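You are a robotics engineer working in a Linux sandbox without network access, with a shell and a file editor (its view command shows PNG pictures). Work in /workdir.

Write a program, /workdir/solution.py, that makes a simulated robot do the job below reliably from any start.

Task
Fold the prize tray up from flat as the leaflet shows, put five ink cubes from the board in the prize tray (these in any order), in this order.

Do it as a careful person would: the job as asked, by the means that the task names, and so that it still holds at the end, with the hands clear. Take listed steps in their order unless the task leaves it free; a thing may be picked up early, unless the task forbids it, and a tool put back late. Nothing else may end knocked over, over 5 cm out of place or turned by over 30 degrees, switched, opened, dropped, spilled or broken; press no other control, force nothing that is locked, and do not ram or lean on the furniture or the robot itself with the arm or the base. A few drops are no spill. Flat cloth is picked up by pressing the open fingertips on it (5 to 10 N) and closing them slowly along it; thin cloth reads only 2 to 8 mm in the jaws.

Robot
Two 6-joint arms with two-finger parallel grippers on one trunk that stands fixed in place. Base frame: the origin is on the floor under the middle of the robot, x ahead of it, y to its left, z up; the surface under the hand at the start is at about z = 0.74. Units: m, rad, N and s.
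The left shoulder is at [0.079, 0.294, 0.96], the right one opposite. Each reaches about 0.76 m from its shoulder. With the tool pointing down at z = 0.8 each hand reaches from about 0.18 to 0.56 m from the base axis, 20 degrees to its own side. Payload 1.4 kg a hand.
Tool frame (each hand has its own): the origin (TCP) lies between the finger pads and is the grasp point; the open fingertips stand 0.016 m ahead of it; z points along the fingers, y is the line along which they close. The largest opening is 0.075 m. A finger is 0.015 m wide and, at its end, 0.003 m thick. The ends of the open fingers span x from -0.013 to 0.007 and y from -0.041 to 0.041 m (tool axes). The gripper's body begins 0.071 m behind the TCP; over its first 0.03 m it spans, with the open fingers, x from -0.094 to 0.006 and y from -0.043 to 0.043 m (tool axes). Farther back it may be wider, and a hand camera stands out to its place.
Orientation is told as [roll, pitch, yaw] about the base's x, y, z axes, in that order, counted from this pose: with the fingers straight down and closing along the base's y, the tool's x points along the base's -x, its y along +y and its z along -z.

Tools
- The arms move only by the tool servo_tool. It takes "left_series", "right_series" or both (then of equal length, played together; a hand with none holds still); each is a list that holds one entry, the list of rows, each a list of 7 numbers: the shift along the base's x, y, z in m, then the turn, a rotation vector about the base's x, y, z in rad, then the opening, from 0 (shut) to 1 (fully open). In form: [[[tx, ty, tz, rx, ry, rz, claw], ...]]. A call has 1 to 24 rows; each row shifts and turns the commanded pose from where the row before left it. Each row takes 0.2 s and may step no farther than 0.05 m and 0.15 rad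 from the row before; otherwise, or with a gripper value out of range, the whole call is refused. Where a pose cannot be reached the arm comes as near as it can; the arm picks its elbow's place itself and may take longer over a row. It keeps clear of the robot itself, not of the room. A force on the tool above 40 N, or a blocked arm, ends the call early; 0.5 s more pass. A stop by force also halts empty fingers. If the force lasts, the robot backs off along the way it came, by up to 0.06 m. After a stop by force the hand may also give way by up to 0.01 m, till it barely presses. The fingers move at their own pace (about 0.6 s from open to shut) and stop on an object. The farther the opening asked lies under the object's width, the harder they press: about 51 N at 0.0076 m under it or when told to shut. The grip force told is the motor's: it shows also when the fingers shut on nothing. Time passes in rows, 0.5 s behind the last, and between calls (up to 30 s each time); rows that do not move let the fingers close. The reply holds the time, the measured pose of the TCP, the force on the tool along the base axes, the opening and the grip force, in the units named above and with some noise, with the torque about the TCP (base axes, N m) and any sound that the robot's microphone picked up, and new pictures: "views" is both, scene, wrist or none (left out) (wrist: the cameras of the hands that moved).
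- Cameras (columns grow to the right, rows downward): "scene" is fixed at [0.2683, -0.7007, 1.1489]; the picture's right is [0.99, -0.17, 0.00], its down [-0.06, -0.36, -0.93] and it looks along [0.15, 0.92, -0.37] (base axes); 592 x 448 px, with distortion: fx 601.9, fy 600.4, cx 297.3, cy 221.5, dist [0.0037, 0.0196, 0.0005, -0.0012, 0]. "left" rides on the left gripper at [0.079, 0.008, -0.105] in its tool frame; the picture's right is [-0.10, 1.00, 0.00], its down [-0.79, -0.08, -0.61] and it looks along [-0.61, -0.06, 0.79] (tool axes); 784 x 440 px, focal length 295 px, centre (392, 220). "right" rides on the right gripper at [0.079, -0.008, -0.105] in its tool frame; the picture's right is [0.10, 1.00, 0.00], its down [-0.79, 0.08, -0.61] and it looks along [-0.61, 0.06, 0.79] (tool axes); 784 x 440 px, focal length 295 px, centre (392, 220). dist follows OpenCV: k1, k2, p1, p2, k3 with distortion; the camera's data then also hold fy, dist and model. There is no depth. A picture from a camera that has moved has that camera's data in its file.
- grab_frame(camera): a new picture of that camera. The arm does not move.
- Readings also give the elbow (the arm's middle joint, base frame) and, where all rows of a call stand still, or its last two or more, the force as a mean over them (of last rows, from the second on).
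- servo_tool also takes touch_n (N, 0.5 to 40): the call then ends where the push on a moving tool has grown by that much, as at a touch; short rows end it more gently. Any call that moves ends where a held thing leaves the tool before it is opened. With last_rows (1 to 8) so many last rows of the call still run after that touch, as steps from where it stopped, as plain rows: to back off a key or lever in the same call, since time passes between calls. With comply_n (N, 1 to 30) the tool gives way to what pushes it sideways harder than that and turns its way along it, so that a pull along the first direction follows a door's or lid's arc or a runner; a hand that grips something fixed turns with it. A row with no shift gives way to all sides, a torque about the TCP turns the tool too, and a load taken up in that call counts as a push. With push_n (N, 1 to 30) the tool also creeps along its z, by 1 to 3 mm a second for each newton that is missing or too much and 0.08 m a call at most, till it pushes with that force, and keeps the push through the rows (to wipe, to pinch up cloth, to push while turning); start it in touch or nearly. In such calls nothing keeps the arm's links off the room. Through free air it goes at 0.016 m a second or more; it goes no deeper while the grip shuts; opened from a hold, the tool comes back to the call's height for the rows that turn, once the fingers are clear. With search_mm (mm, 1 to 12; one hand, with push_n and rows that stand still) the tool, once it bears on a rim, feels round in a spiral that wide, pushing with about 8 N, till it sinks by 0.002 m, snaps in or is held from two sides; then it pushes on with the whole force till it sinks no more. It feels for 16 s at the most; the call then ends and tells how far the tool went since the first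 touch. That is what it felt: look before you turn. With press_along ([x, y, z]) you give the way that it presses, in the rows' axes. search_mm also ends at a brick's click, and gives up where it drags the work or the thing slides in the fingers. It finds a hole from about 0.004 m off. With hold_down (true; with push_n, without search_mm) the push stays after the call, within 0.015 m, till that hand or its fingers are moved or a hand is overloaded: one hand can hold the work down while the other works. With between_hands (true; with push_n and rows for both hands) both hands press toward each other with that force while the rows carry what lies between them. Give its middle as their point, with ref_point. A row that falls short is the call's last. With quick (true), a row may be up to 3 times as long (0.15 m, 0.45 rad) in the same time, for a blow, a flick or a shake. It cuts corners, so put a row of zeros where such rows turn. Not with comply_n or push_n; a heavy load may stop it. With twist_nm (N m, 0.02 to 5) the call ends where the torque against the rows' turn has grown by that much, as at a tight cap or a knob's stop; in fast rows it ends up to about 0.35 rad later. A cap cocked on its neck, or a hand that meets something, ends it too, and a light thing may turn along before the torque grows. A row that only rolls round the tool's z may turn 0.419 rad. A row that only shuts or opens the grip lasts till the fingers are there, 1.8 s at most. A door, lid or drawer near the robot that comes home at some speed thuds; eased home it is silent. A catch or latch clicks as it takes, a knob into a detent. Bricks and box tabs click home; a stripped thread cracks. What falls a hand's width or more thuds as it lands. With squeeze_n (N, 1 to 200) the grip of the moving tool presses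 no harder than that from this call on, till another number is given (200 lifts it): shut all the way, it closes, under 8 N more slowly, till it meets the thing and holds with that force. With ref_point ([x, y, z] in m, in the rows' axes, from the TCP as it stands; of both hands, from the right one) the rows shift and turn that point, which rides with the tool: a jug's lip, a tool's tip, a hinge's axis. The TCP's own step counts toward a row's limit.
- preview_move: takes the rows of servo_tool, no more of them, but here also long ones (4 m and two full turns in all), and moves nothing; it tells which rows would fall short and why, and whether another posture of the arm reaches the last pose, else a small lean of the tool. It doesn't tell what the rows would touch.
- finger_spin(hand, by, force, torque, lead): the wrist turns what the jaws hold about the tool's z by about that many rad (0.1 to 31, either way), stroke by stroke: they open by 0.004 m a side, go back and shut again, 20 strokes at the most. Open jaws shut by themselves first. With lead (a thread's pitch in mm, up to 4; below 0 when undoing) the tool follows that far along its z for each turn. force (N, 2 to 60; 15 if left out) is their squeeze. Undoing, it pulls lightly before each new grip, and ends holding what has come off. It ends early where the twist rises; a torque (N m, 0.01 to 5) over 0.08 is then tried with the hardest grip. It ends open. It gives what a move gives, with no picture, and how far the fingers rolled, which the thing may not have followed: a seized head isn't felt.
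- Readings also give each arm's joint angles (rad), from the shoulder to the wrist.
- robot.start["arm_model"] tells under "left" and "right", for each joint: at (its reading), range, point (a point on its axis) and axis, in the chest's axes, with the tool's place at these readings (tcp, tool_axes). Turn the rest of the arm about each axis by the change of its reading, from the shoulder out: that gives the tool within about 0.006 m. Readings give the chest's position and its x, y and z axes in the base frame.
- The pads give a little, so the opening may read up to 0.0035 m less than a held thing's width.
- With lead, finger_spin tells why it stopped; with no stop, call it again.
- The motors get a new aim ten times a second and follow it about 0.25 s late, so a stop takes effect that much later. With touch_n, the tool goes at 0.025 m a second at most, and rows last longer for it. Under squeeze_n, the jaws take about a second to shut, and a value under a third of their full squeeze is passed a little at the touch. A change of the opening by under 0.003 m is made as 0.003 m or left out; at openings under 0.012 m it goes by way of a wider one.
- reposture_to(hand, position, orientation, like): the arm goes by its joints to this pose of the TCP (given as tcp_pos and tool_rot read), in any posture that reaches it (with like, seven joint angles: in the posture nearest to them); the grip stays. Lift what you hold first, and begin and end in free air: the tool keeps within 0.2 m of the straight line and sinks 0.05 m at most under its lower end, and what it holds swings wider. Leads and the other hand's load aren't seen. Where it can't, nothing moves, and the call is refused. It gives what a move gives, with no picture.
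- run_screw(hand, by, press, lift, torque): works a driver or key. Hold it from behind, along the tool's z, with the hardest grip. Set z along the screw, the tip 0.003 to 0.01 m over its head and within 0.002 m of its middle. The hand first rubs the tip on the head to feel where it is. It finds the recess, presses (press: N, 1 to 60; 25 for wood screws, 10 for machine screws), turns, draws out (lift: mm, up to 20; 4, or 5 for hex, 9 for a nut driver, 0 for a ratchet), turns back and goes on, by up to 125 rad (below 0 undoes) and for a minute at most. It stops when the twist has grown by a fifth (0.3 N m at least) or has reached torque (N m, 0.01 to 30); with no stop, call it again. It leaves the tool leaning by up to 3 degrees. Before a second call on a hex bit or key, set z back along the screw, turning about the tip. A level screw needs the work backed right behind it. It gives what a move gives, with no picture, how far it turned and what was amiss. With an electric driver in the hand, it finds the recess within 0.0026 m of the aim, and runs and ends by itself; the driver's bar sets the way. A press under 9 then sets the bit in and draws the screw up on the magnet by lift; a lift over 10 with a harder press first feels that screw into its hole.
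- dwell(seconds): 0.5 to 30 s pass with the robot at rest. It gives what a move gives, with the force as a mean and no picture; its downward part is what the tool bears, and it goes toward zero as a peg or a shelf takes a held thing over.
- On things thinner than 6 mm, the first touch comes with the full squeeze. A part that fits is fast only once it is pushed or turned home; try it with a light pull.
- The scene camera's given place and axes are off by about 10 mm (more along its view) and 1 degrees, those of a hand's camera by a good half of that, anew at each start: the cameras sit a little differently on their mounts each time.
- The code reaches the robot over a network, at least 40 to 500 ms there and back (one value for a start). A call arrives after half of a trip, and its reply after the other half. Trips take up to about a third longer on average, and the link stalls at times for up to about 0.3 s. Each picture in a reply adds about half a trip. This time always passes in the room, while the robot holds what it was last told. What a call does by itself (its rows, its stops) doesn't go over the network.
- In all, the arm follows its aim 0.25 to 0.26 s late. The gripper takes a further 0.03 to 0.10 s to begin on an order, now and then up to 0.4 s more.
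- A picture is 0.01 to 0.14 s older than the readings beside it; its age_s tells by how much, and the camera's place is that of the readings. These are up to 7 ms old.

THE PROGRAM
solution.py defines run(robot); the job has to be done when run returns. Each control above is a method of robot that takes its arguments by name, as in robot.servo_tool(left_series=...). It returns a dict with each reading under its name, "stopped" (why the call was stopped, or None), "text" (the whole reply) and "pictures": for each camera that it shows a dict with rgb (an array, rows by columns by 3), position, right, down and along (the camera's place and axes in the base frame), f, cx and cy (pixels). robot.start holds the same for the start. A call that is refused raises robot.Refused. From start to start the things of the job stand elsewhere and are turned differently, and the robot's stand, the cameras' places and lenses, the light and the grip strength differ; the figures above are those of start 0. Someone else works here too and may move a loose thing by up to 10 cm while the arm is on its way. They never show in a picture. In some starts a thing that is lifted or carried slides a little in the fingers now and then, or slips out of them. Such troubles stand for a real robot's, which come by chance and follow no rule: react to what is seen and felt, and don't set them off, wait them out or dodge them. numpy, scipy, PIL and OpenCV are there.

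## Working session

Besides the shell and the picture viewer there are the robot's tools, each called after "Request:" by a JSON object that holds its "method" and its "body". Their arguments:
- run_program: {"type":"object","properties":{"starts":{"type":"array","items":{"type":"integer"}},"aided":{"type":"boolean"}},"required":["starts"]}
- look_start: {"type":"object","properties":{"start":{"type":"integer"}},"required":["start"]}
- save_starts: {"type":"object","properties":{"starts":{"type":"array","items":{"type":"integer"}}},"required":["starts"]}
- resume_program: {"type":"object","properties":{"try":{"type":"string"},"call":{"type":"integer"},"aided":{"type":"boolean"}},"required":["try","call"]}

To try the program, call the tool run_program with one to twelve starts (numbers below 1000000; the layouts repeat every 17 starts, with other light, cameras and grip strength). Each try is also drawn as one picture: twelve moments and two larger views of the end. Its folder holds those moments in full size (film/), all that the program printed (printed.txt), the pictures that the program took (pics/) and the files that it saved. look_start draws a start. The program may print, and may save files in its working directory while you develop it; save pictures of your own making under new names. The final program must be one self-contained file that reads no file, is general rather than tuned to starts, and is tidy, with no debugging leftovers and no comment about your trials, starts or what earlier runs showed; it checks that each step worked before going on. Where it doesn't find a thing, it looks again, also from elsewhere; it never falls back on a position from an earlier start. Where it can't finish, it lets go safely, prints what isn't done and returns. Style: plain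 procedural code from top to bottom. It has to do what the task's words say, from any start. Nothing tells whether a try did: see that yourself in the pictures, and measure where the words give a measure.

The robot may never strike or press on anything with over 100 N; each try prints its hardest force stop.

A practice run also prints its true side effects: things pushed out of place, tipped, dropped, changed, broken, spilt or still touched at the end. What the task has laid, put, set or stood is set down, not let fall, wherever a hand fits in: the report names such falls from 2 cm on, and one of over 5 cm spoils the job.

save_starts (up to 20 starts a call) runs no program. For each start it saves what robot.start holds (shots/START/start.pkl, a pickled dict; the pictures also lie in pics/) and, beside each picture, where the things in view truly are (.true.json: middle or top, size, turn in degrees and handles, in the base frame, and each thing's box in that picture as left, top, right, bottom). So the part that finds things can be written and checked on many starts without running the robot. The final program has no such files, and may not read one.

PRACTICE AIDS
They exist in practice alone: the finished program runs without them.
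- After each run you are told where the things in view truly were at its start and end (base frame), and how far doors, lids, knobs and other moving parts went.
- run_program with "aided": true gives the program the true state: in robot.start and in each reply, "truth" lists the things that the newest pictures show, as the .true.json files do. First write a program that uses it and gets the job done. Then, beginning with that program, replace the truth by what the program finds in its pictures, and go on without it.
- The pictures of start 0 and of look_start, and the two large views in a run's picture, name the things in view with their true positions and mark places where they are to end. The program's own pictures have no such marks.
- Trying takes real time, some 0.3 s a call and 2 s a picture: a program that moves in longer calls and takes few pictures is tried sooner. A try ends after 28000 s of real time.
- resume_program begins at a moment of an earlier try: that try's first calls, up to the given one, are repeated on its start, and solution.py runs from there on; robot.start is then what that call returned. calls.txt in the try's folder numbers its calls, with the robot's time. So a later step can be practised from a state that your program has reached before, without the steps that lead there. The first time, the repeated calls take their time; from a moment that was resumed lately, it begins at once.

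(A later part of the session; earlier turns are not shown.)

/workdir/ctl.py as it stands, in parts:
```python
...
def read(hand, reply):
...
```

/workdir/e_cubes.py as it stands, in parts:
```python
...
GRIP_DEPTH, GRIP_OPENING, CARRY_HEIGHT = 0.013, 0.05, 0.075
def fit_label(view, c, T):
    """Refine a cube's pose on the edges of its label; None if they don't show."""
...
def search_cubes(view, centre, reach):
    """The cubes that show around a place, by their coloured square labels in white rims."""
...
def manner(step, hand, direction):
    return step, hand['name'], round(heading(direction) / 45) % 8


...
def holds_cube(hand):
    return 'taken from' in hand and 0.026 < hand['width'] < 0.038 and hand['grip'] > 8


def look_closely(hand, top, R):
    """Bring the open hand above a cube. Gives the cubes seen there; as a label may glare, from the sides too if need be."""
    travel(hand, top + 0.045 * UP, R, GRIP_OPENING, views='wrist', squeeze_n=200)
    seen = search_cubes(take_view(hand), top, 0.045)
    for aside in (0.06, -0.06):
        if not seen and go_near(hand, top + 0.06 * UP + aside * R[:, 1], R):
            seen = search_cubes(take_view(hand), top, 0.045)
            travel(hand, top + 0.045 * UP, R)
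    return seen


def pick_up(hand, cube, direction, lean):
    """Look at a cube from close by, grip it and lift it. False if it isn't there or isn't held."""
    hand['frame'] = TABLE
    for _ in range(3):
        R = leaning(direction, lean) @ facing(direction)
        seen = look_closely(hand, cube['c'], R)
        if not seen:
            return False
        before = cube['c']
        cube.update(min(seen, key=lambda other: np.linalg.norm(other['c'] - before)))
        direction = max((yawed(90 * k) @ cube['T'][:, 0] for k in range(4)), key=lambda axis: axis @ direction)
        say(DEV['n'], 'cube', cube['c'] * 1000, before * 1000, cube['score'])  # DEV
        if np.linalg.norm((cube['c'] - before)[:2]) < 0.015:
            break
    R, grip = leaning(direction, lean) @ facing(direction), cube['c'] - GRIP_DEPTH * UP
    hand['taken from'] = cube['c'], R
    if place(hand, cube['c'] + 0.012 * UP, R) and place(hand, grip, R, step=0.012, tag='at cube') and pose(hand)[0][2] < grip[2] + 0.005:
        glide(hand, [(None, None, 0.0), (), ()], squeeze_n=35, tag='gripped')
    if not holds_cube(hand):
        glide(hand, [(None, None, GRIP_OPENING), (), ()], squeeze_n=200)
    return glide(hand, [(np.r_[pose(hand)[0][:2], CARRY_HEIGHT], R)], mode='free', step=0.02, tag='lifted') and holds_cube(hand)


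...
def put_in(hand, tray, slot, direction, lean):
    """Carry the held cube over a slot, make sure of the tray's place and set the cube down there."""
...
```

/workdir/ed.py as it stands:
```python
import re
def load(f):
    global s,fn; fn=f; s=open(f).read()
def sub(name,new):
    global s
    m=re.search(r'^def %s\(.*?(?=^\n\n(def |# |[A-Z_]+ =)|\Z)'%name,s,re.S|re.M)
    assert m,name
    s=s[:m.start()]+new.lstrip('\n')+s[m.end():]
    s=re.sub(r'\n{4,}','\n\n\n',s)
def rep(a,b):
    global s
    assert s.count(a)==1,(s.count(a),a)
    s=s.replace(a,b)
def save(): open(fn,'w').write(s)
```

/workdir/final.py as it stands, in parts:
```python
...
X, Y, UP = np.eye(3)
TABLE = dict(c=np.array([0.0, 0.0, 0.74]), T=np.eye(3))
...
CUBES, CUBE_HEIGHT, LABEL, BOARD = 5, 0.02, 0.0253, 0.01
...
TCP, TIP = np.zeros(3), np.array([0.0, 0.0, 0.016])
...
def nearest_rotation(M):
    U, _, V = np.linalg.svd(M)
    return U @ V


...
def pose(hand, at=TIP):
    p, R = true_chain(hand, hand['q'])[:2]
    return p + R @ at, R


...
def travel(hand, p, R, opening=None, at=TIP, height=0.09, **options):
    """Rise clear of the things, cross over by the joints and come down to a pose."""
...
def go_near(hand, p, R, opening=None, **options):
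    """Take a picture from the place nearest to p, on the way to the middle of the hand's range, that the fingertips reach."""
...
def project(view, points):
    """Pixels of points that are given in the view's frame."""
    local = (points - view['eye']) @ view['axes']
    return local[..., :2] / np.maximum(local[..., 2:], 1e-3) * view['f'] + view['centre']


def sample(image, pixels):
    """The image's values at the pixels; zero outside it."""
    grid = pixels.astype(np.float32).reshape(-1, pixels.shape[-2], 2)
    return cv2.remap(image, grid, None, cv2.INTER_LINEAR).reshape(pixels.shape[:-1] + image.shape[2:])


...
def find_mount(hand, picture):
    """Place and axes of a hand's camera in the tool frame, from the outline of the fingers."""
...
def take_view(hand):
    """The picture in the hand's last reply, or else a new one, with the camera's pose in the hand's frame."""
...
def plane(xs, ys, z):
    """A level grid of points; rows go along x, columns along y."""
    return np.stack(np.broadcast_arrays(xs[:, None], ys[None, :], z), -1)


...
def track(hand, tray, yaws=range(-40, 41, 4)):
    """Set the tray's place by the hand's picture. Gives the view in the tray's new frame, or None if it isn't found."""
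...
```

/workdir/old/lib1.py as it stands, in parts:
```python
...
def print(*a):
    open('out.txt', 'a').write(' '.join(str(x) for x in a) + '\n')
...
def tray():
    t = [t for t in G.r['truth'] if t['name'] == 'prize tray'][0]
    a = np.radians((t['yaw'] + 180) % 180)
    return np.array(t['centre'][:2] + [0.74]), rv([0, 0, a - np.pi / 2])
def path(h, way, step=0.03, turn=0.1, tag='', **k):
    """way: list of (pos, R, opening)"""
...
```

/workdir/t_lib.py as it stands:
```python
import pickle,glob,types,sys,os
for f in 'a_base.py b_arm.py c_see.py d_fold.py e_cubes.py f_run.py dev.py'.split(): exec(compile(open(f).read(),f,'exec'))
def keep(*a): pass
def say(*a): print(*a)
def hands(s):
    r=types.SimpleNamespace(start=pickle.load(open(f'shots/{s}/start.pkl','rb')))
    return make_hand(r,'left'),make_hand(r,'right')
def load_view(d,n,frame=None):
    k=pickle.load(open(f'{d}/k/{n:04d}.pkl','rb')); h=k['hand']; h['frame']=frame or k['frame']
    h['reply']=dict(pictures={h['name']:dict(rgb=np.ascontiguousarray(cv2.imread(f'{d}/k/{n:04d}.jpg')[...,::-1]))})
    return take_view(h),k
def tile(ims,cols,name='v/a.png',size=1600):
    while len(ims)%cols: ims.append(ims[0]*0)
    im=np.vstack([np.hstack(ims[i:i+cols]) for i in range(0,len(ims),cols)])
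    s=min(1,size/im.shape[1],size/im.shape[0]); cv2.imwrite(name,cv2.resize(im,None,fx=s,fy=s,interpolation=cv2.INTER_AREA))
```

```bash
cd /workdir && cat v/held?.txt | awk '{$1=substr($1,10); print}' | sed 's/lean //; s/\[\[/[/; s/\]\]/]/' | cut -c1-60 | paste - - - - ; python3 - <<'EOF'
import glob,cv2,numpy as np
ims=[cv2.imread(f) for f in sorted(glob.glob('/workdir/v/miss_*'))]
for im,f in zip(ims,sorted(glob.glob('/workdir/v/miss_*'))): cv2.putText(im,f[-14:-4],(3,15),0,0.5,(0,0,255),1)
while len(ims)%5: ims.append(ims[0]*0)
cv2.imwrite('/workdir/v/a.png',np.vstack([np.hstack(ims[i:i+5]) for i in range(0,len(ims),5)]))
EOF
```

```text
 WARN:0@1.889] global loadsave.cpp:1063 imwrite_ Unsupported	69 621 left 22 [-2.6, -0.2, 4.2]	69 635 right 30 [-0.6, -0.2, 0.9]	69 651 right 22 [0.5, -0.4, 3.3]
69 665 right 22 [0.9, -0.2, 0.4]	69 680 right 22 [0.4, -0.2, 1.1]	77 588 left 11 []	77 603 left 11 [-0.1, 0.2, 1.7]
77 619 right 12 [-2.4, 0.1, -0.6]	77 636 left 21 [3.9, 0.1, 3.4]	77 653 right 0 [-0.3, 0.0, 1.6]	84 496 left 12 [-0.9, 0.3, -0.9]
84 512 left 22 [-1.2, 0.2, -3.2]	84 528 right 22 [-0.8, 0.0, 0.5]	84 542 right 22 [0.1, -0.2, -0.5]	84 558 right 22 [-0.6, -0.1, 1.6]
88 531 left 11 [-0.0, 0.0, -0.4]	88 547 left 22 []	88 562 right 22 [-0.2, -0.1, 3.7]	88 576 right 12 [-1.3, -0.1, 2.3]
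88 591 right 12 [-0.1, -0.0, 2.6]	92 568 left 12 [1.5, 0.1, 3.8]	92 584 left 22 [1.1, 0.1, 4.2]	92 599 left 22 []
92 614 left 29 []	92 628 right 30 []	97 488 left 0 [-0.2, -0.0, 2.3]	97 506 left 0 [-3.7, -0.1, 3.2]
97 523 left 0 [-1.7, -0.0, 2.2]	97 537 left 21 [0.9, 0.2, 4.9]	97 552 left 29 []	97 553 left 0 []
97 554 left 29 []	97 555 left 0 []	97 556 left 29 []	97 557 left 0 []
97 558 left 29 []	97 559 left 0 []	97 583 left 29 []	71 740 left 12 [0.4, 0.0, 2.9]
71 774 left 12 [0.7, -0.1, 2.9]	71 790 right 22 [0.8, -0.1, 0.8]	71 805 left 30 [-14.7, 0.0, 6.8]	71 820 right 12 [1.2, 0.0, 2.8]
79 861 left 0 [-0.1, 0.0, 1.5]	79 877 left 0 [-0.5, 0.0, 1.0]	79 893 left 0 [0.5, 0.0, 1.4]	79 910 left 1 [-1.8, -0.2, 3.1]
79 924 left 12 [0.1, 0.0, 2.5]	94 523 left 11 [0.8, 0.1, -1.1]	94 539 left 12 [-0.7, -0.1, 2.0]	94 555 left 22 [-0.1, 0.2, 4.9]
94 571 right 22 [-0.3, -0.1, -1.1]	94 587 right 22 [-1.7, -0.1, 0.4]	89 1103 right 12 [0.7, -0.1, 1.4]	89 1104 right 11 [1.0, -0.1, 1.3]
89 1110 right 11 [1.0, 0.0, 1.2]	89 1111 right 12 [0.2, -0.0, 1.7]	89 1148 right 11 [-0.2, 0.0, 0.4]	89 1149 right 12 [-0.5, -0.0, 0.6]
89 1150 right 11 [-0.2, 0.1, 0.4]	89 1151 right 12 [-0.4, -0.1, 0.5]	89 1177 right 12 [0.1, -0.0, 0.8]	89 1178 right 11 [0.6, -0.1, 0.6]
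89 1190 right 12 [0.2, -0.1, 2.1]	89 1191 right 11 [0.4, -0.1, 2.0]	93 505 left 12 [0.2, 0.3, 5.0]	93 520 left 12 [-0.5, 0.3, 4.9]
93 535 left 22 [-2.5, 0.2, 1.3]	93 548 right 22 [1.4, -0.0, 0.9]	93 561 right 22 [-0.3, -0.1, 3.0]	99 739 right 22 [-0.1, -0.2, 0.4]
99 754 right 22 [-0.9, -0.1, 3.5]	99 769 right 12 [0.8, 0.0, 3.2]	99 785 right 22 [0.6, -0.1, 3.2]	99 800 right 11 [1.4, -0.2, 2.5]
 WARN:0@1.891] global loadsave.cpp:1063 imwrite_ Unsupported	74 636 left 0 [1.1, 0.1, 2.2]	74 652 left 0 [0.4, 0.1, 2.1]	74 665 left 0 [0.3, 0.2, 5.0]
74 680 left 12 [1.3, 0.1, 4.5]	74 694 left 12 [1.0, 0.2, 5.0]	81 688 left 29 []	81 704 right 29 [1.6, -0.1, 1.9]
81 719 right 30 []	81 735 right 22 [-1.4, -0.2, 0.8]	81 767 right 22 [-2.1, -0.2, 1.3]	85 737 left 12 [-0.3, 0.2, 2.5]
85 752 left 12 [0.0, -0.0, 1.1]	85 780 left 11 [-0.9, 0.1, 2.6]	85 794 right 22 [0.8, -0.0, 1.5]	85 810 right 21 [1.4, -0.0, 1.7]
90 534 left 11 [0.0, 0.1, 2.2]	90 549 left 21 []	90 565 right 22 [0.6, -0.1, 2.1]	90 583 left 21 [-1.2, 0.1, -1.0]
90 599 right 12 [0.3, -0.1, 0.6]	95 521 left 11 [1.7, 0.3, 6.1]	95 536 left 21 [-1.1, 0.3, 5.0]	95 568 left 21 []
95 584 right 22 [-0.1, -0.0, 4.5]	95 600 right 29 [0.2, -0.0, -0.3]	95 601 right 29 [0.2, 0.1, -0.4]	95 602 right 30 [-0.0, 0.1, -0.3]
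 WARN:0@1.406] global loadsave.cpp:1063 imwrite_ Unsupported	76 687 left 11 [1.5, 0.2, 1.7]	76 703 left 12 [0.5, 0.3, 6.8]	76 718 left 21 []
76 732 right 21 [0.5, -0.0, 0.4]	76 749 right 0 [-1.2, -0.0, 1.2]	83 531 right 22 [1.6, -0.1, 0.7]	83 547 right 12 [1.8, -0.1, 1.1]
83 563 right 12 [2.3, -0.1, 1.4]	83 576 right 0 [1.1, -0.0, 1.4]	83 592 right 0 [-0.6, -0.2, 1.6]	87 544 left 30 []
87 560 right 30 [0.1, -0.0, 0.1]	87 576 right 22 [0.7, -0.1, 4.3]	87 591 right 22 [0.3, -0.0, 2.1]	87 607 right 12 [0.9, -0.1, 1.8]
96 566 left 0 [-3.2, -0.0, -0.4]	96 582 left 0 [1.1, 0.0, 2.0]	96 598 left 0 [1.2, -0.2, 1.8]	96 614 left 0 [0.2, -0.3, 5.6]
96 629 left 11 [-0.7, 0.0, 0.4]			
```

View /workdir/v/a.png

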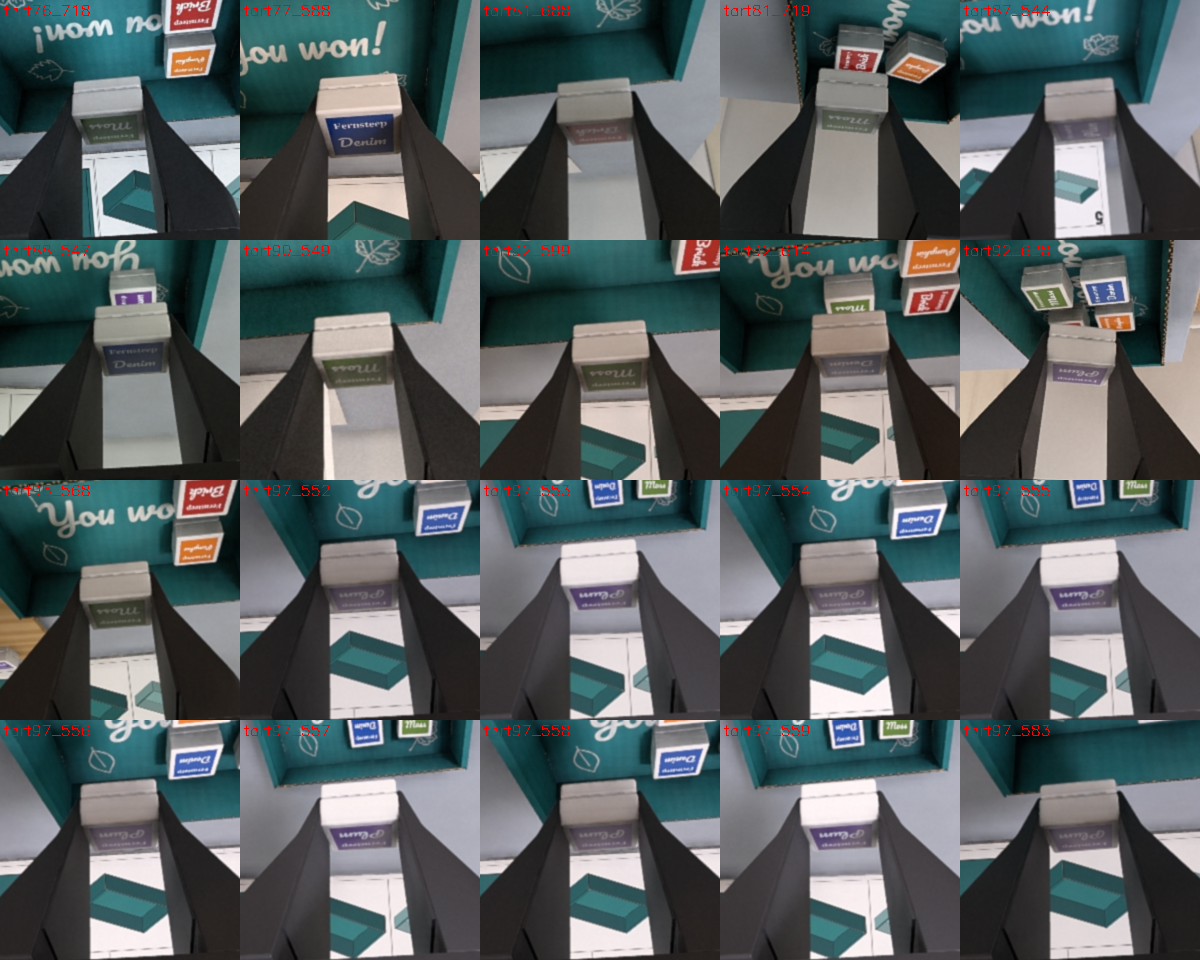

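```bash
cd /workdir && cat > t_held2.py <<'EOF'
exec(open('t_lib.py').read())
out=[]
for d in sorted(glob.glob('runs/07[2345]_*'))[int(sys.argv[1])::4]:
    for f in sorted(glob.glob(d+'/k/*.pkl'))[-45:]:
        k=pickle.load(open(f,'rb')); h=k['hand']
        if not holds_cube(h): continue
        n=int(os.path.basename(f)[:4]); view,k=load_view(d,n); h=k['hand']
        view=dict(view, clear=np.ones_like(view['clear']))
        p,R=pose(h); fw=np.cross(R[:,1],UP); fw/=np.linalg.norm(fw); B=np.array([fw,np.cross(UP,fw),UP])
        top=p+GRIP_DEPTH*UP
        a=[B@(c['c']-top)*1000 for c in search_cubes(view,top,0.04)]
        b=[fit_label(view,top+0.002*UP+s*fw,B.T) for s in (0,-0.005,0.005,-0.01,0.01,-0.015,0.015,-0.02,0.02)]
        b=[B@(c['c']-top)*1000 if c else None for c in b]
        first=next((c for c in b if c is not None),None)
        if not a or first is None or np.abs(first-a[0]).max()>2 or abs(a[0][0])>5:
            print(d[10:],n,h['name'][0],'%d'%np.degrees(np.arccos(-R[2,2])),[np.round(o[::2]).astype(int).tolist() for o in a],'|',' '.join('-' if c is None else '%d/%d'%(round(c[0]),round(c[2])) for c in b))
        else: out.append(1)
print('agree',len(out))
EOF
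for i in 0 1 2 3; do python3 t_held2.py $i > v/held$i.txt 2>&1 & done; wait; cat v/held?.txt
```

```text
tart56 721 l 22 [[-1, -6]] | - - - -15/4 - - - - -
tart63 574 l 0 [[-1, 1]] | 1/1 -1/1 - -8/1 - - - - -
tart63 638 l 29 [] | - - - - - - - - -
tart76 703 l 12 [[0, 7]] | -6/6 -6/6 0/7 -5/-3 0/7 - - - -
tart76 718 l 21 [] | -2/5 -6/4 1/4 - 1/4 - - - 14/5
tart87 544 l 30 [] | - - 5/3 - 4/3 - 5/3 - -
tart87 576 r 22 [[1, 4]] | -3/4 - 1/4 - 8/4 - 8/4 - -
tart96 566 l 0 [[-3, 0]] | 0/0 -3/0 - -9/-1 - -9/-1 - - -
agree 33
tart51 793 l 12 [[2, 6]] | -4/5 - 2/6 - 3/5 - - - -
tart51 807 l 21 [[1, 6]] | -5/5 - 2/5 - 2/5 - - - -
tart51 824 r 22 [] | 1/1 -3/1 - -6/1 - - - -19/1 -
tart51 825 r 0 [] | - -6/3 - - - - - - -
tart51 826 r 21 [] | - 3/-3 - -1/-2 - - - - -
tart51 827 r 0 [] | - - 7/1 -6/-1 - - - - -
tart51 828 r 22 [] | - 3/-3 - -1/-2 - -5/-2 - -17/-2 -
tart51 829 r 0 [] | - - - -6/-1 - - - - -
tart51 830 r 21 [] | - 3/-3 - -1/-2 - - - - -
tart51 831 r 0 [] | - - 7/2 -6/-1 - - - - -
tart51 855 l 30 [] | -2/2 - -2/2 - - - - - -
tart51 872 r 21 [] | 1/2 -6/2 1/2 -6/2 10/2 - - - -
tart59 583 l 21 [] | -4/5 -8/5 -1/5 - -1/5 - - - -
tart65 694 r 29 [] | - 42/-15 2/2 - 9/2 - 9/2 - -
tart65 754 r 10 [[2, 3]] | -1/4 - 2/3 - 9/4 - 11/4 - 19/3
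tart77 588 l 11 [] | - - 1/6 - 2/6 - 8/6 - -
tart77 619 r 12 [[-2, -1]] | 4/-1 -2/-1 - -5/0 - - - - -
tart77 636 l 21 [[4, 3]] | 0/4 - 3/4 - 4/3 - - - 21/3
tart88 547 l 22 [] | 1/4 - 1/4 - 8/4 - 8/4 - -
tart92 568 l 12 [[2, 4]] | -1/3 -5/3 2/4 - - - - - -
tart92 584 l 22 [[1, 4]] | -2/4 -5/4 1/4 - 1/4 - - - -
tart92 599 l 22 [] | 0/4 -6/3 0/4 - - - - - -
tart92 614 l 29 [] | - -16/4 - -13/2 - -13/2 - - -
tart92 628 r 30 [] | -5/4 -7/4 -1/4 - -1/4 - - - -
tart97 506 l 0 [[-4, 3]] | -1/3 -4/3 - - - - - - -
tart97 537 l 21 [[1, 5]] | -6/5 -6/5 1/5 -17/4 1/5 -16/4 10/5 - 10/5
tart97 552 l 29 [] | -3/3 -6/3 1/3 -6/3 6/3 - - - -
tart97 553 l 0 [] | - - - - - - - - -
tart97 554 l 29 [] | -3/3 - 1/3 - 11/3 - 11/3 - -
tart97 555 l 0 [] | - - - - - - - - -
tart97 556 l 29 [] | -3/3 - 1/3 - 11/3 - 11/3 - -
tart97 557 l 0 [] | - - - - - - - - -
tart97 558 l 29 [] | -3/3 -6/3 1/3 - 11/3 - 10/3 - -
tart97 559 l 0 [] | - - - - - - - - -
tart97 583 l 29 [] | -4/4 -7/4 -7/7 - - - - - -
agree 26
tart53 524 l 30 [] | -21/9 -21/9 -21/9 - -21/9 - - - -
tart66 1031 r 21 [[4, 2]] | 0/2 - 4/2 - 10/2 - 10/2 - -
tart66 1093 r 12 [[2, 3]] | -1/3 - 2/3 - 9/4 - - - -
tart71 805 l 30 [[-15, 7]] | -14/6 - - - - - - - -
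tart94 571 r 22 [[0, -1]] | 3/-1 1/-1 8/-1 -3/0 - - - - -
tart94 587 r 22 [[-2, 0]] | 5/1 -2/1 - -5/0 - - - - 23/2
agree 41
tart61 730 l 22 [[0, -4]] | - 2/-4 - 0/-4 - 0/-4 - -8/-3 -
tart61 761 r 30 [] | -4/3 -7/3 0/3 - - - - - -
tart61 777 r 29 [] | - - -2/4 - -2/4 - - - -
tart67 1108 l 21 [] | 2/-1 0/-1 - 0/-1 - -8/-1 - - -
tart67 1124 l 29 [[-20, 10]] | -19/10 -19/10 -19/10 - - - - - -
tart74 680 l 12 [[1, 5]] | -1/4 -5/4 1/5 - 9/4 - - - -
tart74 694 l 12 [[1, 5]] | -5/5 -5/5 1/5 - 10/4 - 11/4 - -
tart81 688 l 29 [] | - - - 16/-7 - - - - -
tart81 719 r 30 [] | -3/1 -3/1 - -6/1 - - - - -
tart90 549 l 21 [] | -6/5 -6/5 0/5 - 0/5 - - - -
tart90 583 l 21 [[-1, -1]] | 4/-1 -1/-1 - -1/-1 - - - - -
tart95 521 l 11 [[2, 6]] | -5/6 - 2/6 - 2/6 - - - -
tart95 568 l 21 [] | -2/4 -7/4 0/4 - - - - - -
tart95 600 r 29 [[0, 0]] | 11/0 0/0 11/0 0/0 11/0 -8/0 - - -
tart95 601 r 29 [[0, 0]] | 7/0 0/0 - 0/0 - -8/0 - - -
tart95 602 r 30 [[0, 0]] | 7/0 0/0 - 0/0 - -8/0 - - -
agree 26
```

```bash
cd /workdir && cat > t_held3.py <<'EOF'
exec(open('t_lib.py').read())
for d in sorted(glob.glob('runs/07[2345]_*'))[int(sys.argv[1])::4]:
    prev=None
    for f in sorted(glob.glob(d+'/k/*.pkl'))[-45:]:
        k=pickle.load(open(f,'rb')); h=k['hand']; n=int(os.path.basename(f)[:4])
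        if not holds_cube(h): prev=n; continue
        if prev is None: continue
        view,k=load_view(d,n); h=k['hand']
        view=dict(view, clear=np.ones_like(view['clear']))
        p,R=pose(h); fw=np.cross(R[:,1],UP); fw/=np.linalg.norm(fw); B=np.array([fw,np.cross(UP,fw),UP])
        top=p+GRIP_DEPTH*UP
        a=[[B@(c['c']-top)*1000 for c in search_cubes(view,top+dz*UP,0.045)] for dz in (0.002,0.009,-0.005)]
        c0=h['taken from'][0]
        v2,k2=load_view(d,prev); prev=None
        g=project(v2,c0+plane(np.arange(-10,11)*0.001,np.arange(-10,11)*0.001,0.0)); rgb=sample(v2['rgb'],g)+10
        col=np.percentile(1-rgb.min(2)/rgb.max(2),60)
        print(d[10:],n,h['name'][0],'%d'%np.degrees(np.arccos(-R[2,2])),'z %.0f col %.2f'%((c0[2]-0.03)*1000,col),' '.join(','.join('%d/%d'%(round(o[0]),round(o[2])) for o in b) or '-' for b in a))
EOF
for i in 0 1 2 3; do python3 t_held3.py $i > v/held$i.txt 2>&1 & done; wait; cat v/held?.txt | cut -c5- | sort -k6 -n | sed 's/ col//; s/ z//' | paste - - - -
```

```text
52 723 l 0 -7 0.84 -1/4 -1/4 0/4	69 635 r 30 -3 0.71 -1/1 -1/1 -1/1	51 855 l 30 -2 0.60 - - -	52 687 l 22 -2 0.80 -1/4 -1/4 -
63 574 l 0 -2 0.57 -1/1 -1/1 -1/1	65 694 r 29 -2 0.38 - - -	69 621 l 22 -2 0.68 -3/4 - -3/4	81 704 r 29 -2 0.76 2/2 - 2/2
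87 544 l 30 -2 0.40 - - -	88 562 r 22 -2 0.59 0/4 0/4 -	88 591 r 12 -2 0.44 0/3 0/3 0/3	94 539 l 12 -2 0.44 -1/2 -1/2 -1/2
96 614 l 0 -2 0.70 0/6 0/6 0/6	51 807 l 21 -1 0.75 2/5 2/5 -	52 703 r 22 -1 0.76 1/1 1/1 1/1	53 524 l 30 -1 0.39 - - -
59 612 r 22 -1 0.45 -1/2 - -1/2	63 623 l 21 -1 0.48 -2/4 -2/4 -2/4	65 709 r 22 -1 0.50 0/2 -1/2 0/2	65 725 r 22 -1 0.55 0/2 - -
69 651 r 22 -1 0.64 0/3 0/3 0/3	75 700 r 29 -1 0.58 -1/0 - -1/0	75 716 r 30 -1 0.43 -2/1 - -	77 588 l 11 -1 0.53 - - -
81 767 r 22 -1 0.63 -2/1 - -2/1	88 576 r 12 -1 0.74 -1/2 -1/2 -1/2	90 565 r 22 -1 0.54 1/2 1/2 1/2	93 548 r 22 -1 0.58 1/1 1/1 1/1
93 561 r 22 -1 0.42 0/3 0/3 0/3	94 523 l 11 -1 0.57 1/-1 1/-1 1/-1	94 555 l 22 -1 0.73 0/5 0/5 -	95 584 r 22 -1 0.52 0/4 0/4 -
96 582 l 0 -1 0.86 1/2 1/2 1/2	51 778 l 12 0 0.63 3/2 3/2 -	51 824 r 22 -0 0.43 - - -	52 746 r 22 -0 0.61 0/1 0/1 0/1
53 539 r 30 0 0.55 0/2 - -	55 640 l 21 -0 0.63 -2/5 -2/5 -	56 735 r 22 0 0.42 0/4 0/4 -	59 599 r 22 -0 0.59 0/0 -1/1 0/0
63 607 l 0 -0 0.75 -1/-1 -1/-1 -1/-1	63 638 l 29 -0 0.33 - - -	66 1031 r 21 -0 0.42 4/2 - -	66 1045 r 22 0 0.55 2/2 2/2 2/1
67 1139 r 22 0 0.58 1/0 1/0 1/0	69 665 r 22 -0 0.42 1/0 1/0 1/0	71 805 l 30 -0 0.67 -14/7 -19/9 -	75 659 l 12 -0 0.53 -1/4 -1/4 -
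75 672 l 21 -0 0.70 -1/3 -1/3 -	75 686 l 21 0 0.39 -1/4 - -	76 732 r 21 -0 0.63 0/0 1/0 1/0	77 603 l 11 0 0.43 0/2 0/2 0/2
77 636 l 21 -0 0.79 3/4 - -	79 924 l 12 0 0.47 0/3 0/3 0/3	81 688 l 29 0 0.57 - - -	81 719 r 30 -0 0.45 - - -
83 531 r 22 0 0.45 2/1 2/1 2/1	84 558 r 22 0 0.75 -1/2 -1/2 -1/2	85 737 l 12 -0 0.62 0/3 0/2 0/2	85 780 l 11 -0 0.74 -1/3 -1/3 -1/3
85 794 r 22 -0 0.59 1/2 1/2 1/2	88 531 l 11 0 0.39 0/0 -9/9 0/0	88 547 l 22 0 0.56 - - -	89 1177 r 12 0 0.79 0/1 0/1 0/1
94 571 r 22 0 0.46 1/-1 - 4/-3	95 536 l 21 0 0.75 -1/5 -1/5 -	95 600 r 29 -0 0.35 0/0 - 0/0	96 566 l 0 0 0.55 -3/0 -5/3 -3/0
96 598 l 0 -0 0.73 1/2 1/2 1/2	96 629 l 11 -0 0.45 -1/0 - -1/0	97 537 l 21 0 0.57 1/5 1/5 -	97 583 l 29 0 0.44 - - -
99 739 r 22 -0 0.46 0/0 -1/1 0/0	99 754 r 22 -0 0.48 -1/3 - -	99 785 r 22 -0 0.79 1/3 0/3 1/3	51 793 l 12 1 0.45 2/6 - -
51 872 r 21 1 0.46 - - -	52 762 r 12 1 0.46 0/1 0/1 0/1	55 656 r 12 1 0.52 0/2 0/2 0/2	61 714 l 12 1 0.61 0/3 0/3 0/3
61 730 l 22 1 0.73 - - 0/-4	61 761 r 30 1 0.53 - - -	61 777 r 29 1 0.35 - - -	63 592 l 0 1 0.43 -1/6 -1/6 -1/6
65 740 r 11 1 0.70 -2/2 -2/2 -2/2	65 754 r 10 1 0.81 2/3 2/3 -	67 1124 l 29 1 0.66 -19/10 -20/10 -	67 1152 r 22 1 0.43 -2/2 - -1/2
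69 680 r 22 1 0.46 0/1 0/1 0/1	71 740 l 12 1 0.37 0/3 0/3 0/3	71 774 l 12 1 0.51 1/3 1/3 1/3	71 790 r 22 1 0.64 1/1 1/1 1/1
71 820 r 12 1 0.45 1/3 1/3 1/3	74 652 l 0 1 0.88 0/2 -6/12 0/2	74 665 l 0 1 0.79 0/5 0/5 0/5	74 680 l 12 1 0.61 1/5 1/5 1/5
74 694 l 12 1 0.47 1/5 1/5 -	77 619 r 12 1 0.50 -2/-1 - -2/-1	79 861 l 0 1 0.61 0/1 0/1 0/1	79 877 l 0 1 0.90 -1/1 -1/1 -1/1
79 893 l 0 1 0.82 1/1 1/1 1/1	79 910 l 1 1 0.72 -2/3 -2/3 -2/3	81 735 r 22 1 0.45 -1/1 -1/1 -1/1	84 528 r 22 1 0.61 -1/0 -1/0 -1/0
85 752 l 12 1 0.44 0/1 0/1 0/1	87 560 r 30 1 0.61 0/0 -3/1 0/0	89 1103 r 12 1 0.43 1/1 -1/3 1/1	89 1148 r 11 1 0.43 0/0 -3/3 0/0
89 1190 r 12 1 0.42 0/2 0/2 0/2	90 599 r 12 1 0.40 0/1 0/1 0/1	92 568 l 12 1 0.68 2/4 1/4 1/4	92 584 l 22 1 0.77 1/4 -4/7 -
92 599 l 22 1 0.46 - - -	92 614 l 29 1 0.50 - - -	92 628 r 30 1 0.43 - - -	93 505 l 12 1 0.62 0/5 0/5 -
93 520 l 12 1 0.74 0/5 -5/9 -1/5	93 535 l 22 1 0.41 -3/1 -3/2 -	94 587 r 22 1 0.67 -2/0 -4/2 -2/0	95 521 l 11 1 0.64 2/6 2/6 -
95 568 l 21 1 0.44 - - -	97 488 l 0 1 0.77 0/2 0/2 0/2	97 552 l 29 1 0.44 - - -	99 769 r 12 1 0.63 1/3 1/3 1/3
99 800 r 11 1 0.67 1/2 1/2 1/2	52 788 r 12 2 0.46 2/2 2/2 2/2	52 804 r 12 2 0.46 2/2 2/2 2/1	53 555 r 22 2 0.79 1/3 1/3 1/3
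53 571 r 22 2 0.67 1/4 1/4 -	53 587 r 22 2 0.48 0/1 - 0/1	55 670 r 12 2 0.59 3/1 3/1 3/1	55 686 r 12 2 0.44 1/1 1/1 1/1
55 701 r 12 2 0.81 1/0 0/0 1/0	61 744 l 22 2 0.43 - - -1/-2	66 1061 r 12 2 0.48 0/2 0/2 0/2	67 1092 l 11 2 0.58 0/3 0/3 0/3
74 636 l 0 2 0.59 1/2 1/2 1/2	76 718 l 21 2 0.42 1/4 - -	76 749 r 0 2 0.56 -1/1 -1/1 -1/1	77 653 r 0 2 0.84 0/2 0/2 0/2
83 547 r 12 2 0.61 2/1 2/1 2/1	83 563 r 12 2 0.43 2/1 1/3 2/1	84 512 l 22 2 0.44 -1/-3 - -1/-3	85 810 r 21 2 0.42 1/2 1/2 1/2
90 534 l 11 2 0.64 0/2 0/2 0/2	90 549 l 21 2 0.45 - - -	97 506 l 0 2 0.52 -4/3 -4/3 -4/3	97 523 l 0 2 0.84 -2/2 -2/2 -2/2
56 721 l 22 3 0.24 - - -1/-6	59 551 l 12 3 0.65 -3/-2 -11/6 -2/-2	59 567 l 12 3 0.75 1/3 1/3 1/3	59 583 l 21 3 0.44 - -1/5 -
66 1077 r 12 3 0.76 0/2 0/2 0/2	66 1093 r 12 3 0.68 2/3 2/3 2/3	67 1108 l 21 3 0.37 - - -	76 687 l 11 3 0.61 1/2 1/2 2/2
76 703 l 12 3 0.73 0/7 0/7 -2/9	83 576 r 0 3 0.85 1/1 1/1 1/1	84 496 l 12 3 0.64 -1/-1 -1/-1 -1/-1	84 542 r 22 3 0.45 0/-1 0/0 0/-1
87 576 r 22 3 0.76 1/4 1/4 1/4	87 591 r 22 3 0.65 0/2 0/2 0/2	87 607 r 12 3 0.46 1/2 1/2 1/2	90 583 l 21 3 0.45 -1/-1 - -1/-1
83 592 r 0 4 0.77 -1/2 -1/2 -1/2			
```

```bash
cd /workdir && cat > t_held4.py <<'EOF'
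exec(open('t_lib.py').read())
ims=[]
for s,n in ((53,524),(71,805),(67,1124),(81,704),(87,560),(63,638),(56,721),(61,730)):
    d=[d for d in sorted(glob.glob(f'runs/07[2345]_start{s}'))][-1]
    view,k=load_view(d,n); h=k['hand']
    view=dict(view, clear=np.ones_like(view['clear']))
    p,R=pose(h); fw=np.cross(R[:,1],UP); fw/=np.linalg.norm(fw); B=np.array([fw,np.cross(UP,fw),UP])
    top=p+GRIP_DEPTH*UP
    im=cv2.resize(np.clip(view['rgb'][150:300,310:470,::-1]*1.3,0,255).astype(np.uint8),None,fx=2.5,fy=2.5,interpolation=cv2.INTER_CUBIC)
    sq=np.array([[1,1,0],[-1,1,0],[-1,-1,0],[1,-1,0]])*LABEL/2
    for c,col in [(dict(c=top+0.002*UP,T=B.T),(0,255,0))]+[(c,(0,0,255)) for c in search_cubes(view,top+0.002*UP,0.045)]:
        px=(project(view,c['c']+sq@c['T'].T)-[310,150]+0.5)*2.5
        cv2.polylines(im,[px.round().astype(np.int32)],True,col,1)
    cv2.putText(im,f'{s}:{n}',(3,15),0,0.5,(0,0,255),1); ims.append(im)
tile(ims,4)
EOF
python3 t_held4.py
```

```text
(no output)
```

View /workdir/v/a.png

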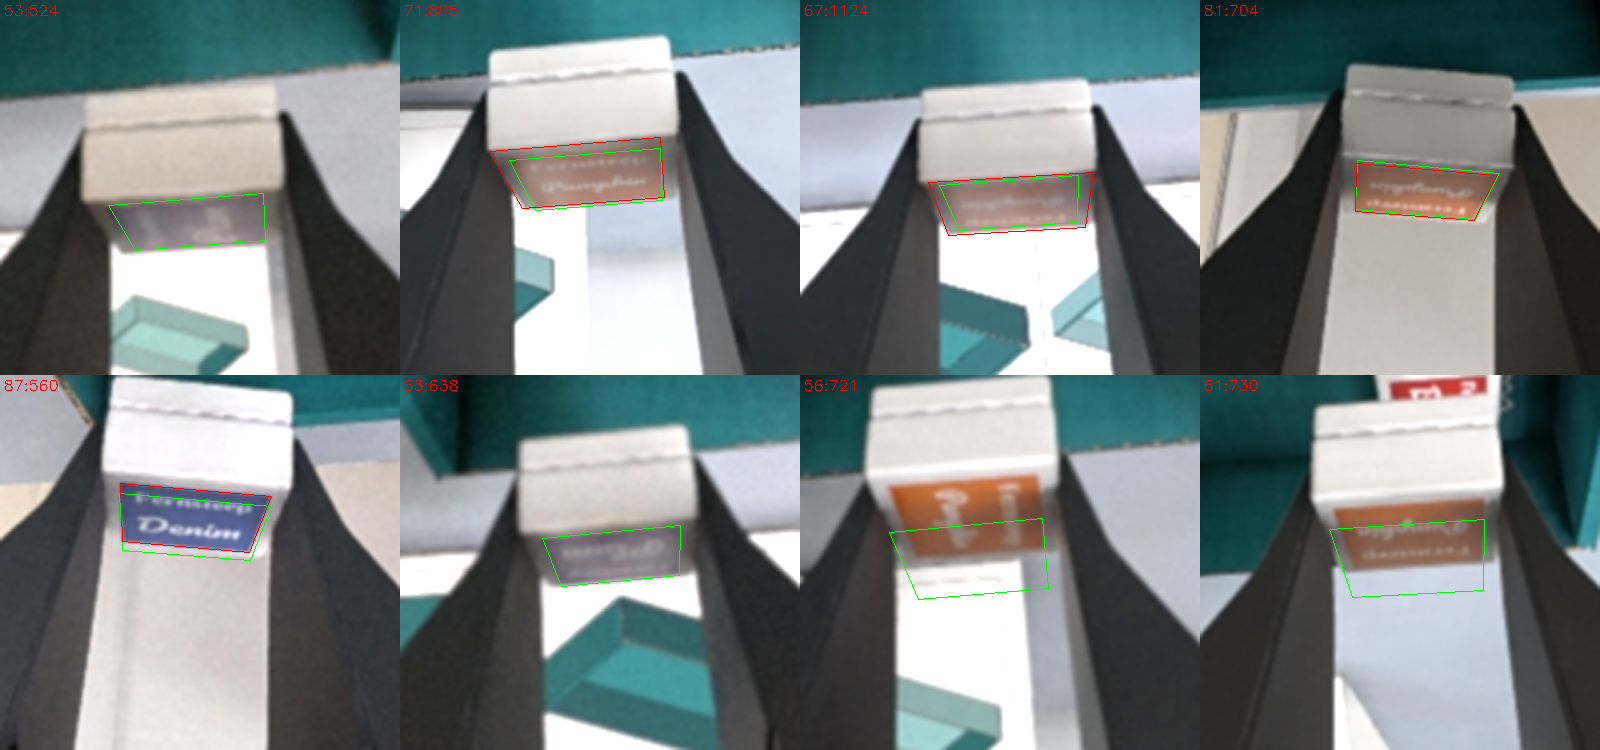

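```bash
cd /workdir && cat > t_glare.py <<'EOF'
exec(open('t_lib.py').read())
import json
d='runs/082_start122/pics/'
def jview(name):
    j=json.load(open(d+name+'.json')); rgb=cv2.GaussianBlur(cv2.imread(d+name+'.png')[...,::-1].astype(np.float32),(0,0),0.7)
    return dict(eye=np.array(j['position'])-TABLE['c'],axes=nearest_rotation(np.array([j['right'],j['down'],j['along']]).T),f=j['f'],centre=np.array([j['cx'],j['cy']])-0.5,rgb=rgb,clear=np.ones(rgb.shape[:2],np.float32))
for name,px in (('859_left',(398,138)),('910_left',(396,142)),('911_left',(385,177)),('913_left',(381,198)),('914_left',(336,205)),('916_left',(456,163)),('918_left',(384,141))):
    v=jview(name); ray=v['axes']@np.r_[(np.array(px)-v['centre'])/v['f'],1]
    for z in (0.02,0.03,0.04):
        c=v['eye']+ray*(z-v['eye'][2])/ray[2]
        for cube in search_cubes(v,c,0.03):
            g=project(v,cube['c']+plane(np.arange(-10,11)*0.001,np.arange(-10,11)*0.001,0.0)@cube['T'].T); rgb=sample(v['rgb'],g)+10
            col=1-rgb.min(2)/rgb.max(2)
            print(name,z,np.round(cube['c'],3),'range %.3f'%np.linalg.norm(cube['c']-v['eye']),np.round(np.percentile(col,(25,50,60,75)),2))
EOF
python3 t_glare.py
```

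```text
859_left 0.02 [ 0.327 -0.149  0.029] range 0.188 [0.11 0.2  0.22 0.26]
859_left 0.03 [ 0.327 -0.148  0.03 ] range 0.187 [0.11 0.19 0.21 0.26]
910_left 0.03 [ 0.327 -0.168  0.039] range 0.196 [0.33 0.44 0.48 0.51]
914_left 0.02 [ 0.334 -0.142  0.033] range 0.264 [0.18 0.25 0.29 0.35]
914_left 0.03 [ 0.334 -0.142  0.033] range 0.264 [0.18 0.24 0.29 0.35]
914_left 0.04 [ 0.334 -0.142  0.033] range 0.264 [0.17 0.25 0.29 0.35]
916_left 0.02 [ 0.333 -0.151  0.03 ] range 0.239 [0.48 0.59 0.64 0.69]
916_left 0.03 [ 0.333 -0.15   0.03 ] range 0.239 [0.48 0.59 0.64 0.69]
916_left 0.04 [ 0.333 -0.15   0.03 ] range 0.239 [0.48 0.59 0.64 0.69]
918_left 0.03 [ 0.33  -0.166  0.04 ] range 0.199 [0.34 0.44 0.48 0.51]
918_left 0.04 [ 0.33  -0.163  0.043] range 0.195 [0.33 0.43 0.47 0.5 ]
```

```bash
cd /workdir && python3 - <<'EOF'
exec(open('ed.py').read())
load('e_cubes.py')
sub('look_closely', '''def look_closely(hand, top, R):
    """Bring the open hand above a cube. Gives the cubes seen there; as a label may glare, from the sides too if need be."""
    def look():  # what seems to stand higher than a cube on the board is a patch of wood in the glare
        return [cube for cube in search_cubes(take_view(hand), top, 0.045) if cube['c'][2] < BOARD + CUBE_HEIGHT + 0.007]

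    travel(hand, top + 0.045 * UP, R, GRIP_OPENING, views='wrist', squeeze_n=200)
    seen = look()
    for aside in (0.06, -0.06):
        if not seen and go_near(hand, top + 0.06 * UP + aside * R[:, 1], R):
            seen = look()
            travel(hand, top + 0.045 * UP, R)
    return seen
''')
rep('''def look_closely(hand, top, R):''','''def sits_well(hand):
    """False if the held cube's label shows well away from where it belongs between the fingers."""
    view, top = take_view(hand), pose(hand)[0] + GRIP_DEPTH * UP
    view['clear'][:] = 1
    sight = (top - view['eye']) / np.linalg.norm(top - view['eye'])
    seen = [cube for height in (0.002, -0.007) for cube in search_cubes(view, top + height * UP, 0.045)]
    return min((np.linalg.norm(np.cross(cube['c'] - top, sight)) for cube in seen), default=0) < 0.01


def look_closely(hand, top, R):''')
rep('''        if not holds_cube(hand):
            break
        view = track(hand, tray)''','''        if not (holds_cube(hand) and sits_well(hand)):
            break
        view = track(hand, tray)''')
save()
EOF
sed -n '/^def move_cube/,/^def reseat/p' e_cubes.py; git status 2>/dev/null | head -2
cat > t_held5.py <<'EOF'
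exec(open('t_lib.py').read())
def off(view,top):
    view['clear'][:] = 1
    sight = (top - view['eye']) / np.linalg.norm(top - view['eye'])
    seen = [cube for height in (0.002, -0.007) for cube in search_cubes(view, top + height * UP, 0.045)]
    return [round(1000*np.linalg.norm(np.cross(cube['c'] - top, sight))) for cube in seen]
if sys.argv[1]=='j':
    import json
    d='runs/082_start122/pics/'
    L,Rr=hands(3) if os.path.exists('shots/3') else hands(0)
    for name in ('850_left','867_left','925_left','884_right','941_right'):
        h=L if 'left' in name else Rr
        j=json.load(open(d+name+'.json')); rgb=cv2.GaussianBlur(cv2.imread(d+name+'.png')[...,::-1].astype(np.float32),(0,0),0.7)
        v=dict(eye=np.array(j['position'])-TABLE['c'],axes=nearest_rotation(np.array([j['right'],j['down'],j['along']]).T),f=j['f'],centre=np.array([j['cx'],j['cy']])-0.5,rgb=rgb,clear=np.ones(rgb.shape[:2],np.float32))
        R=v['axes']@h['mount']['axes'].T
        print(name,off(v,v['eye']+R@(TIP-h['mount']['eye'])+GRIP_DEPTH*UP))
    sys.exit()
res=[]
for d in sorted(glob.glob('runs/07[2345]_*'))[int(sys.argv[1])::4]:
    for f in sorted(glob.glob(d+'/k/*.pkl'))[-45:]:
        k=pickle.load(open(f,'rb')); h=k['hand']; n=int(os.path.basename(f)[:4])
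        if not holds_cube(h): continue
        view,k=load_view(d,n); h=k['hand']
        o=off(view,pose(h)[0]+GRIP_DEPTH*UP); res.append(min(o,default=-1))
        if max(o,default=0)>6: print(d,n,o)
print(sorted(collections.Counter(res).items()))
EOF
for i in 0 1 2 3 j; do python3 t_held5.py $i > v/held$i.txt 2>&1 & done; wait; cat v/held?.txt
```

```text
def move_cube(hands, tray, plan):
    """Bring a cube to its slot. False if that went amiss."""
    hand, cube, lean = plan['hand'], plan['cube'], plan['lean']
    say('plan', hand['name'], plan['ease'], lean, cube['c'], heading(plan['to_pick']), plan['slot'], heading(tray['T'] @ plan['to_put']))  # DEV
    take_turn(hands, hand)
    if not pick_up(hand, cube, plan['to_pick'], lean):
        setbacks = [manner('pick', hand, plan['to_pick'])]
    elif not put_in(hand, tray, plan['slot'], plan['to_put'], lean):
        setbacks = [manner('put', hand, plan['to_put']), tuple(plan['slot'])]
    else:
        return True
    tray['setbacks'].update(setbacks)
    put_back(hand)
    return False


def reseat(hands, tray, inside):
runs/075_start96 629 [0, 0, 48]
[(-1, 2), (0, 4), (1, 10), (2, 14), (3, 6), (4, 2), (5, 2), (6, 1)]
[(-1, 26), (0, 6), (1, 12), (2, 4), (3, 6), (4, 3), (5, 4)]
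[(-1, 1), (0, 9), (1, 13), (2, 11), (3, 8), (4, 4), (5, 1)]
[(-1, 7), (0, 7), (1, 6), (2, 12), (3, 5), (4, 4), (6, 1)]
850_left [10, 10]
867_left [8, 11]
925_left [9, 9]
884_right []
941_right []
```

```bash
cd /workdir && python3 - <<'EOF'
exec(open('ed.py').read())
load('e_cubes.py')
sub('sits_well', '''def sits_well(hand):
    """False if the held cube's label shows between the fingers, but well away from where it belongs."""
    view, (tip, R) = take_view(hand), pose(hand)
    view['clear'][:] = 1
    top = tip + GRIP_DEPTH * UP
    sight = (top - view['eye']) / np.linalg.norm(top - view['eye'])
    offsets = [cube['c'] - top for height in (0.002, -0.007) for cube in search_cubes(view, top + height * UP, 0.04)]
    return min((np.linalg.norm(np.cross(offset, sight)) for offset in offsets if abs(offset @ R[:, 1]) < 0.003), default=0) < 0.01
''')
rep('''    if not pick_up(hand, cube, plan['to_pick'], lean):
        setbacks = [manner('pick', hand, plan['to_pick'])]
    elif not put_in(hand, tray, plan['slot'], plan['to_put'], lean):
        setbacks = [manner('put', hand, plan['to_put']), tuple(plan['slot'])]
    else:
        return True
    tray['setbacks'].update(setbacks)
''','''    if pick_up(hand, cube, plan['to_pick'], lean):
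        if put_in(hand, tray, plan['slot'], plan['to_put'], lean):
            return True
        tray['setbacks'].update([manner('put', hand, plan['to_put']), tuple(plan['slot'])])
    tray['setbacks'][manner('pick', hand, plan['to_pick'])] += 1
''')
save()
EOF
cat > t_held6.py <<'EOF'
exec(open('t_lib.py').read())
import json
def off(view,top,R):
    sight = (top - view['eye']) / np.linalg.norm(top - view['eye'])
    offsets = [cube['c'] - top for height in (0.002, -0.007) for cube in search_cubes(view, top + height * UP, 0.04)]
    return [(round(1000*np.linalg.norm(np.cross(o, sight))),round(1000*o@R[:,1],1)) for o in offsets]
d='runs/082_start122/pics/'
for name in ('850_left','867_left','925_left','884_right','941_right'):
    side=name.split('_')[1]; s=1 if side=='left' else -1
    j0=json.load(open(d+f'000_{side}.json')); j0['rgb']=np.ascontiguousarray(cv2.imread(d+f'000_{side}.png')[...,::-1])
    m=find_mount(dict(sign=s,width=0.0749),j0)
    nom=nearest_rotation(np.array([[-0.0976 * s, 0.9952, 0], [-0.7871, -0.0772 * s, -0.612], [-0.609, -0.0597 * s, 0.7909]]).T)
    j=json.load(open(d+name+'.json')); rgb=cv2.GaussianBlur(cv2.imread(d+name+'.png')[...,::-1].astype(np.float32),(0,0),0.7)
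    R=nearest_rotation(np.array([j['right'],j['down'],j['along']]).T)@nom.T
    v=dict(m,eye=R@m['eye']+0.1*UP,axes=R@m['axes'],rgb=rgb,clear=np.ones(rgb.shape[:2],np.float32))
    print(name,off(v,R@TIP+0.1*UP+GRIP_DEPTH*UP,R))
EOF
python3 t_held6.py
```

```text
850_left [(5, np.float64(0.4)), (5, np.float64(0.4))]
867_left [(3, np.float64(0.2)), (7, np.float64(5.1))]
925_left [(13, np.float64(0.0))]
884_right [(3, np.float64(-0.2))]
941_right [(1, np.float64(-0.3))]
```

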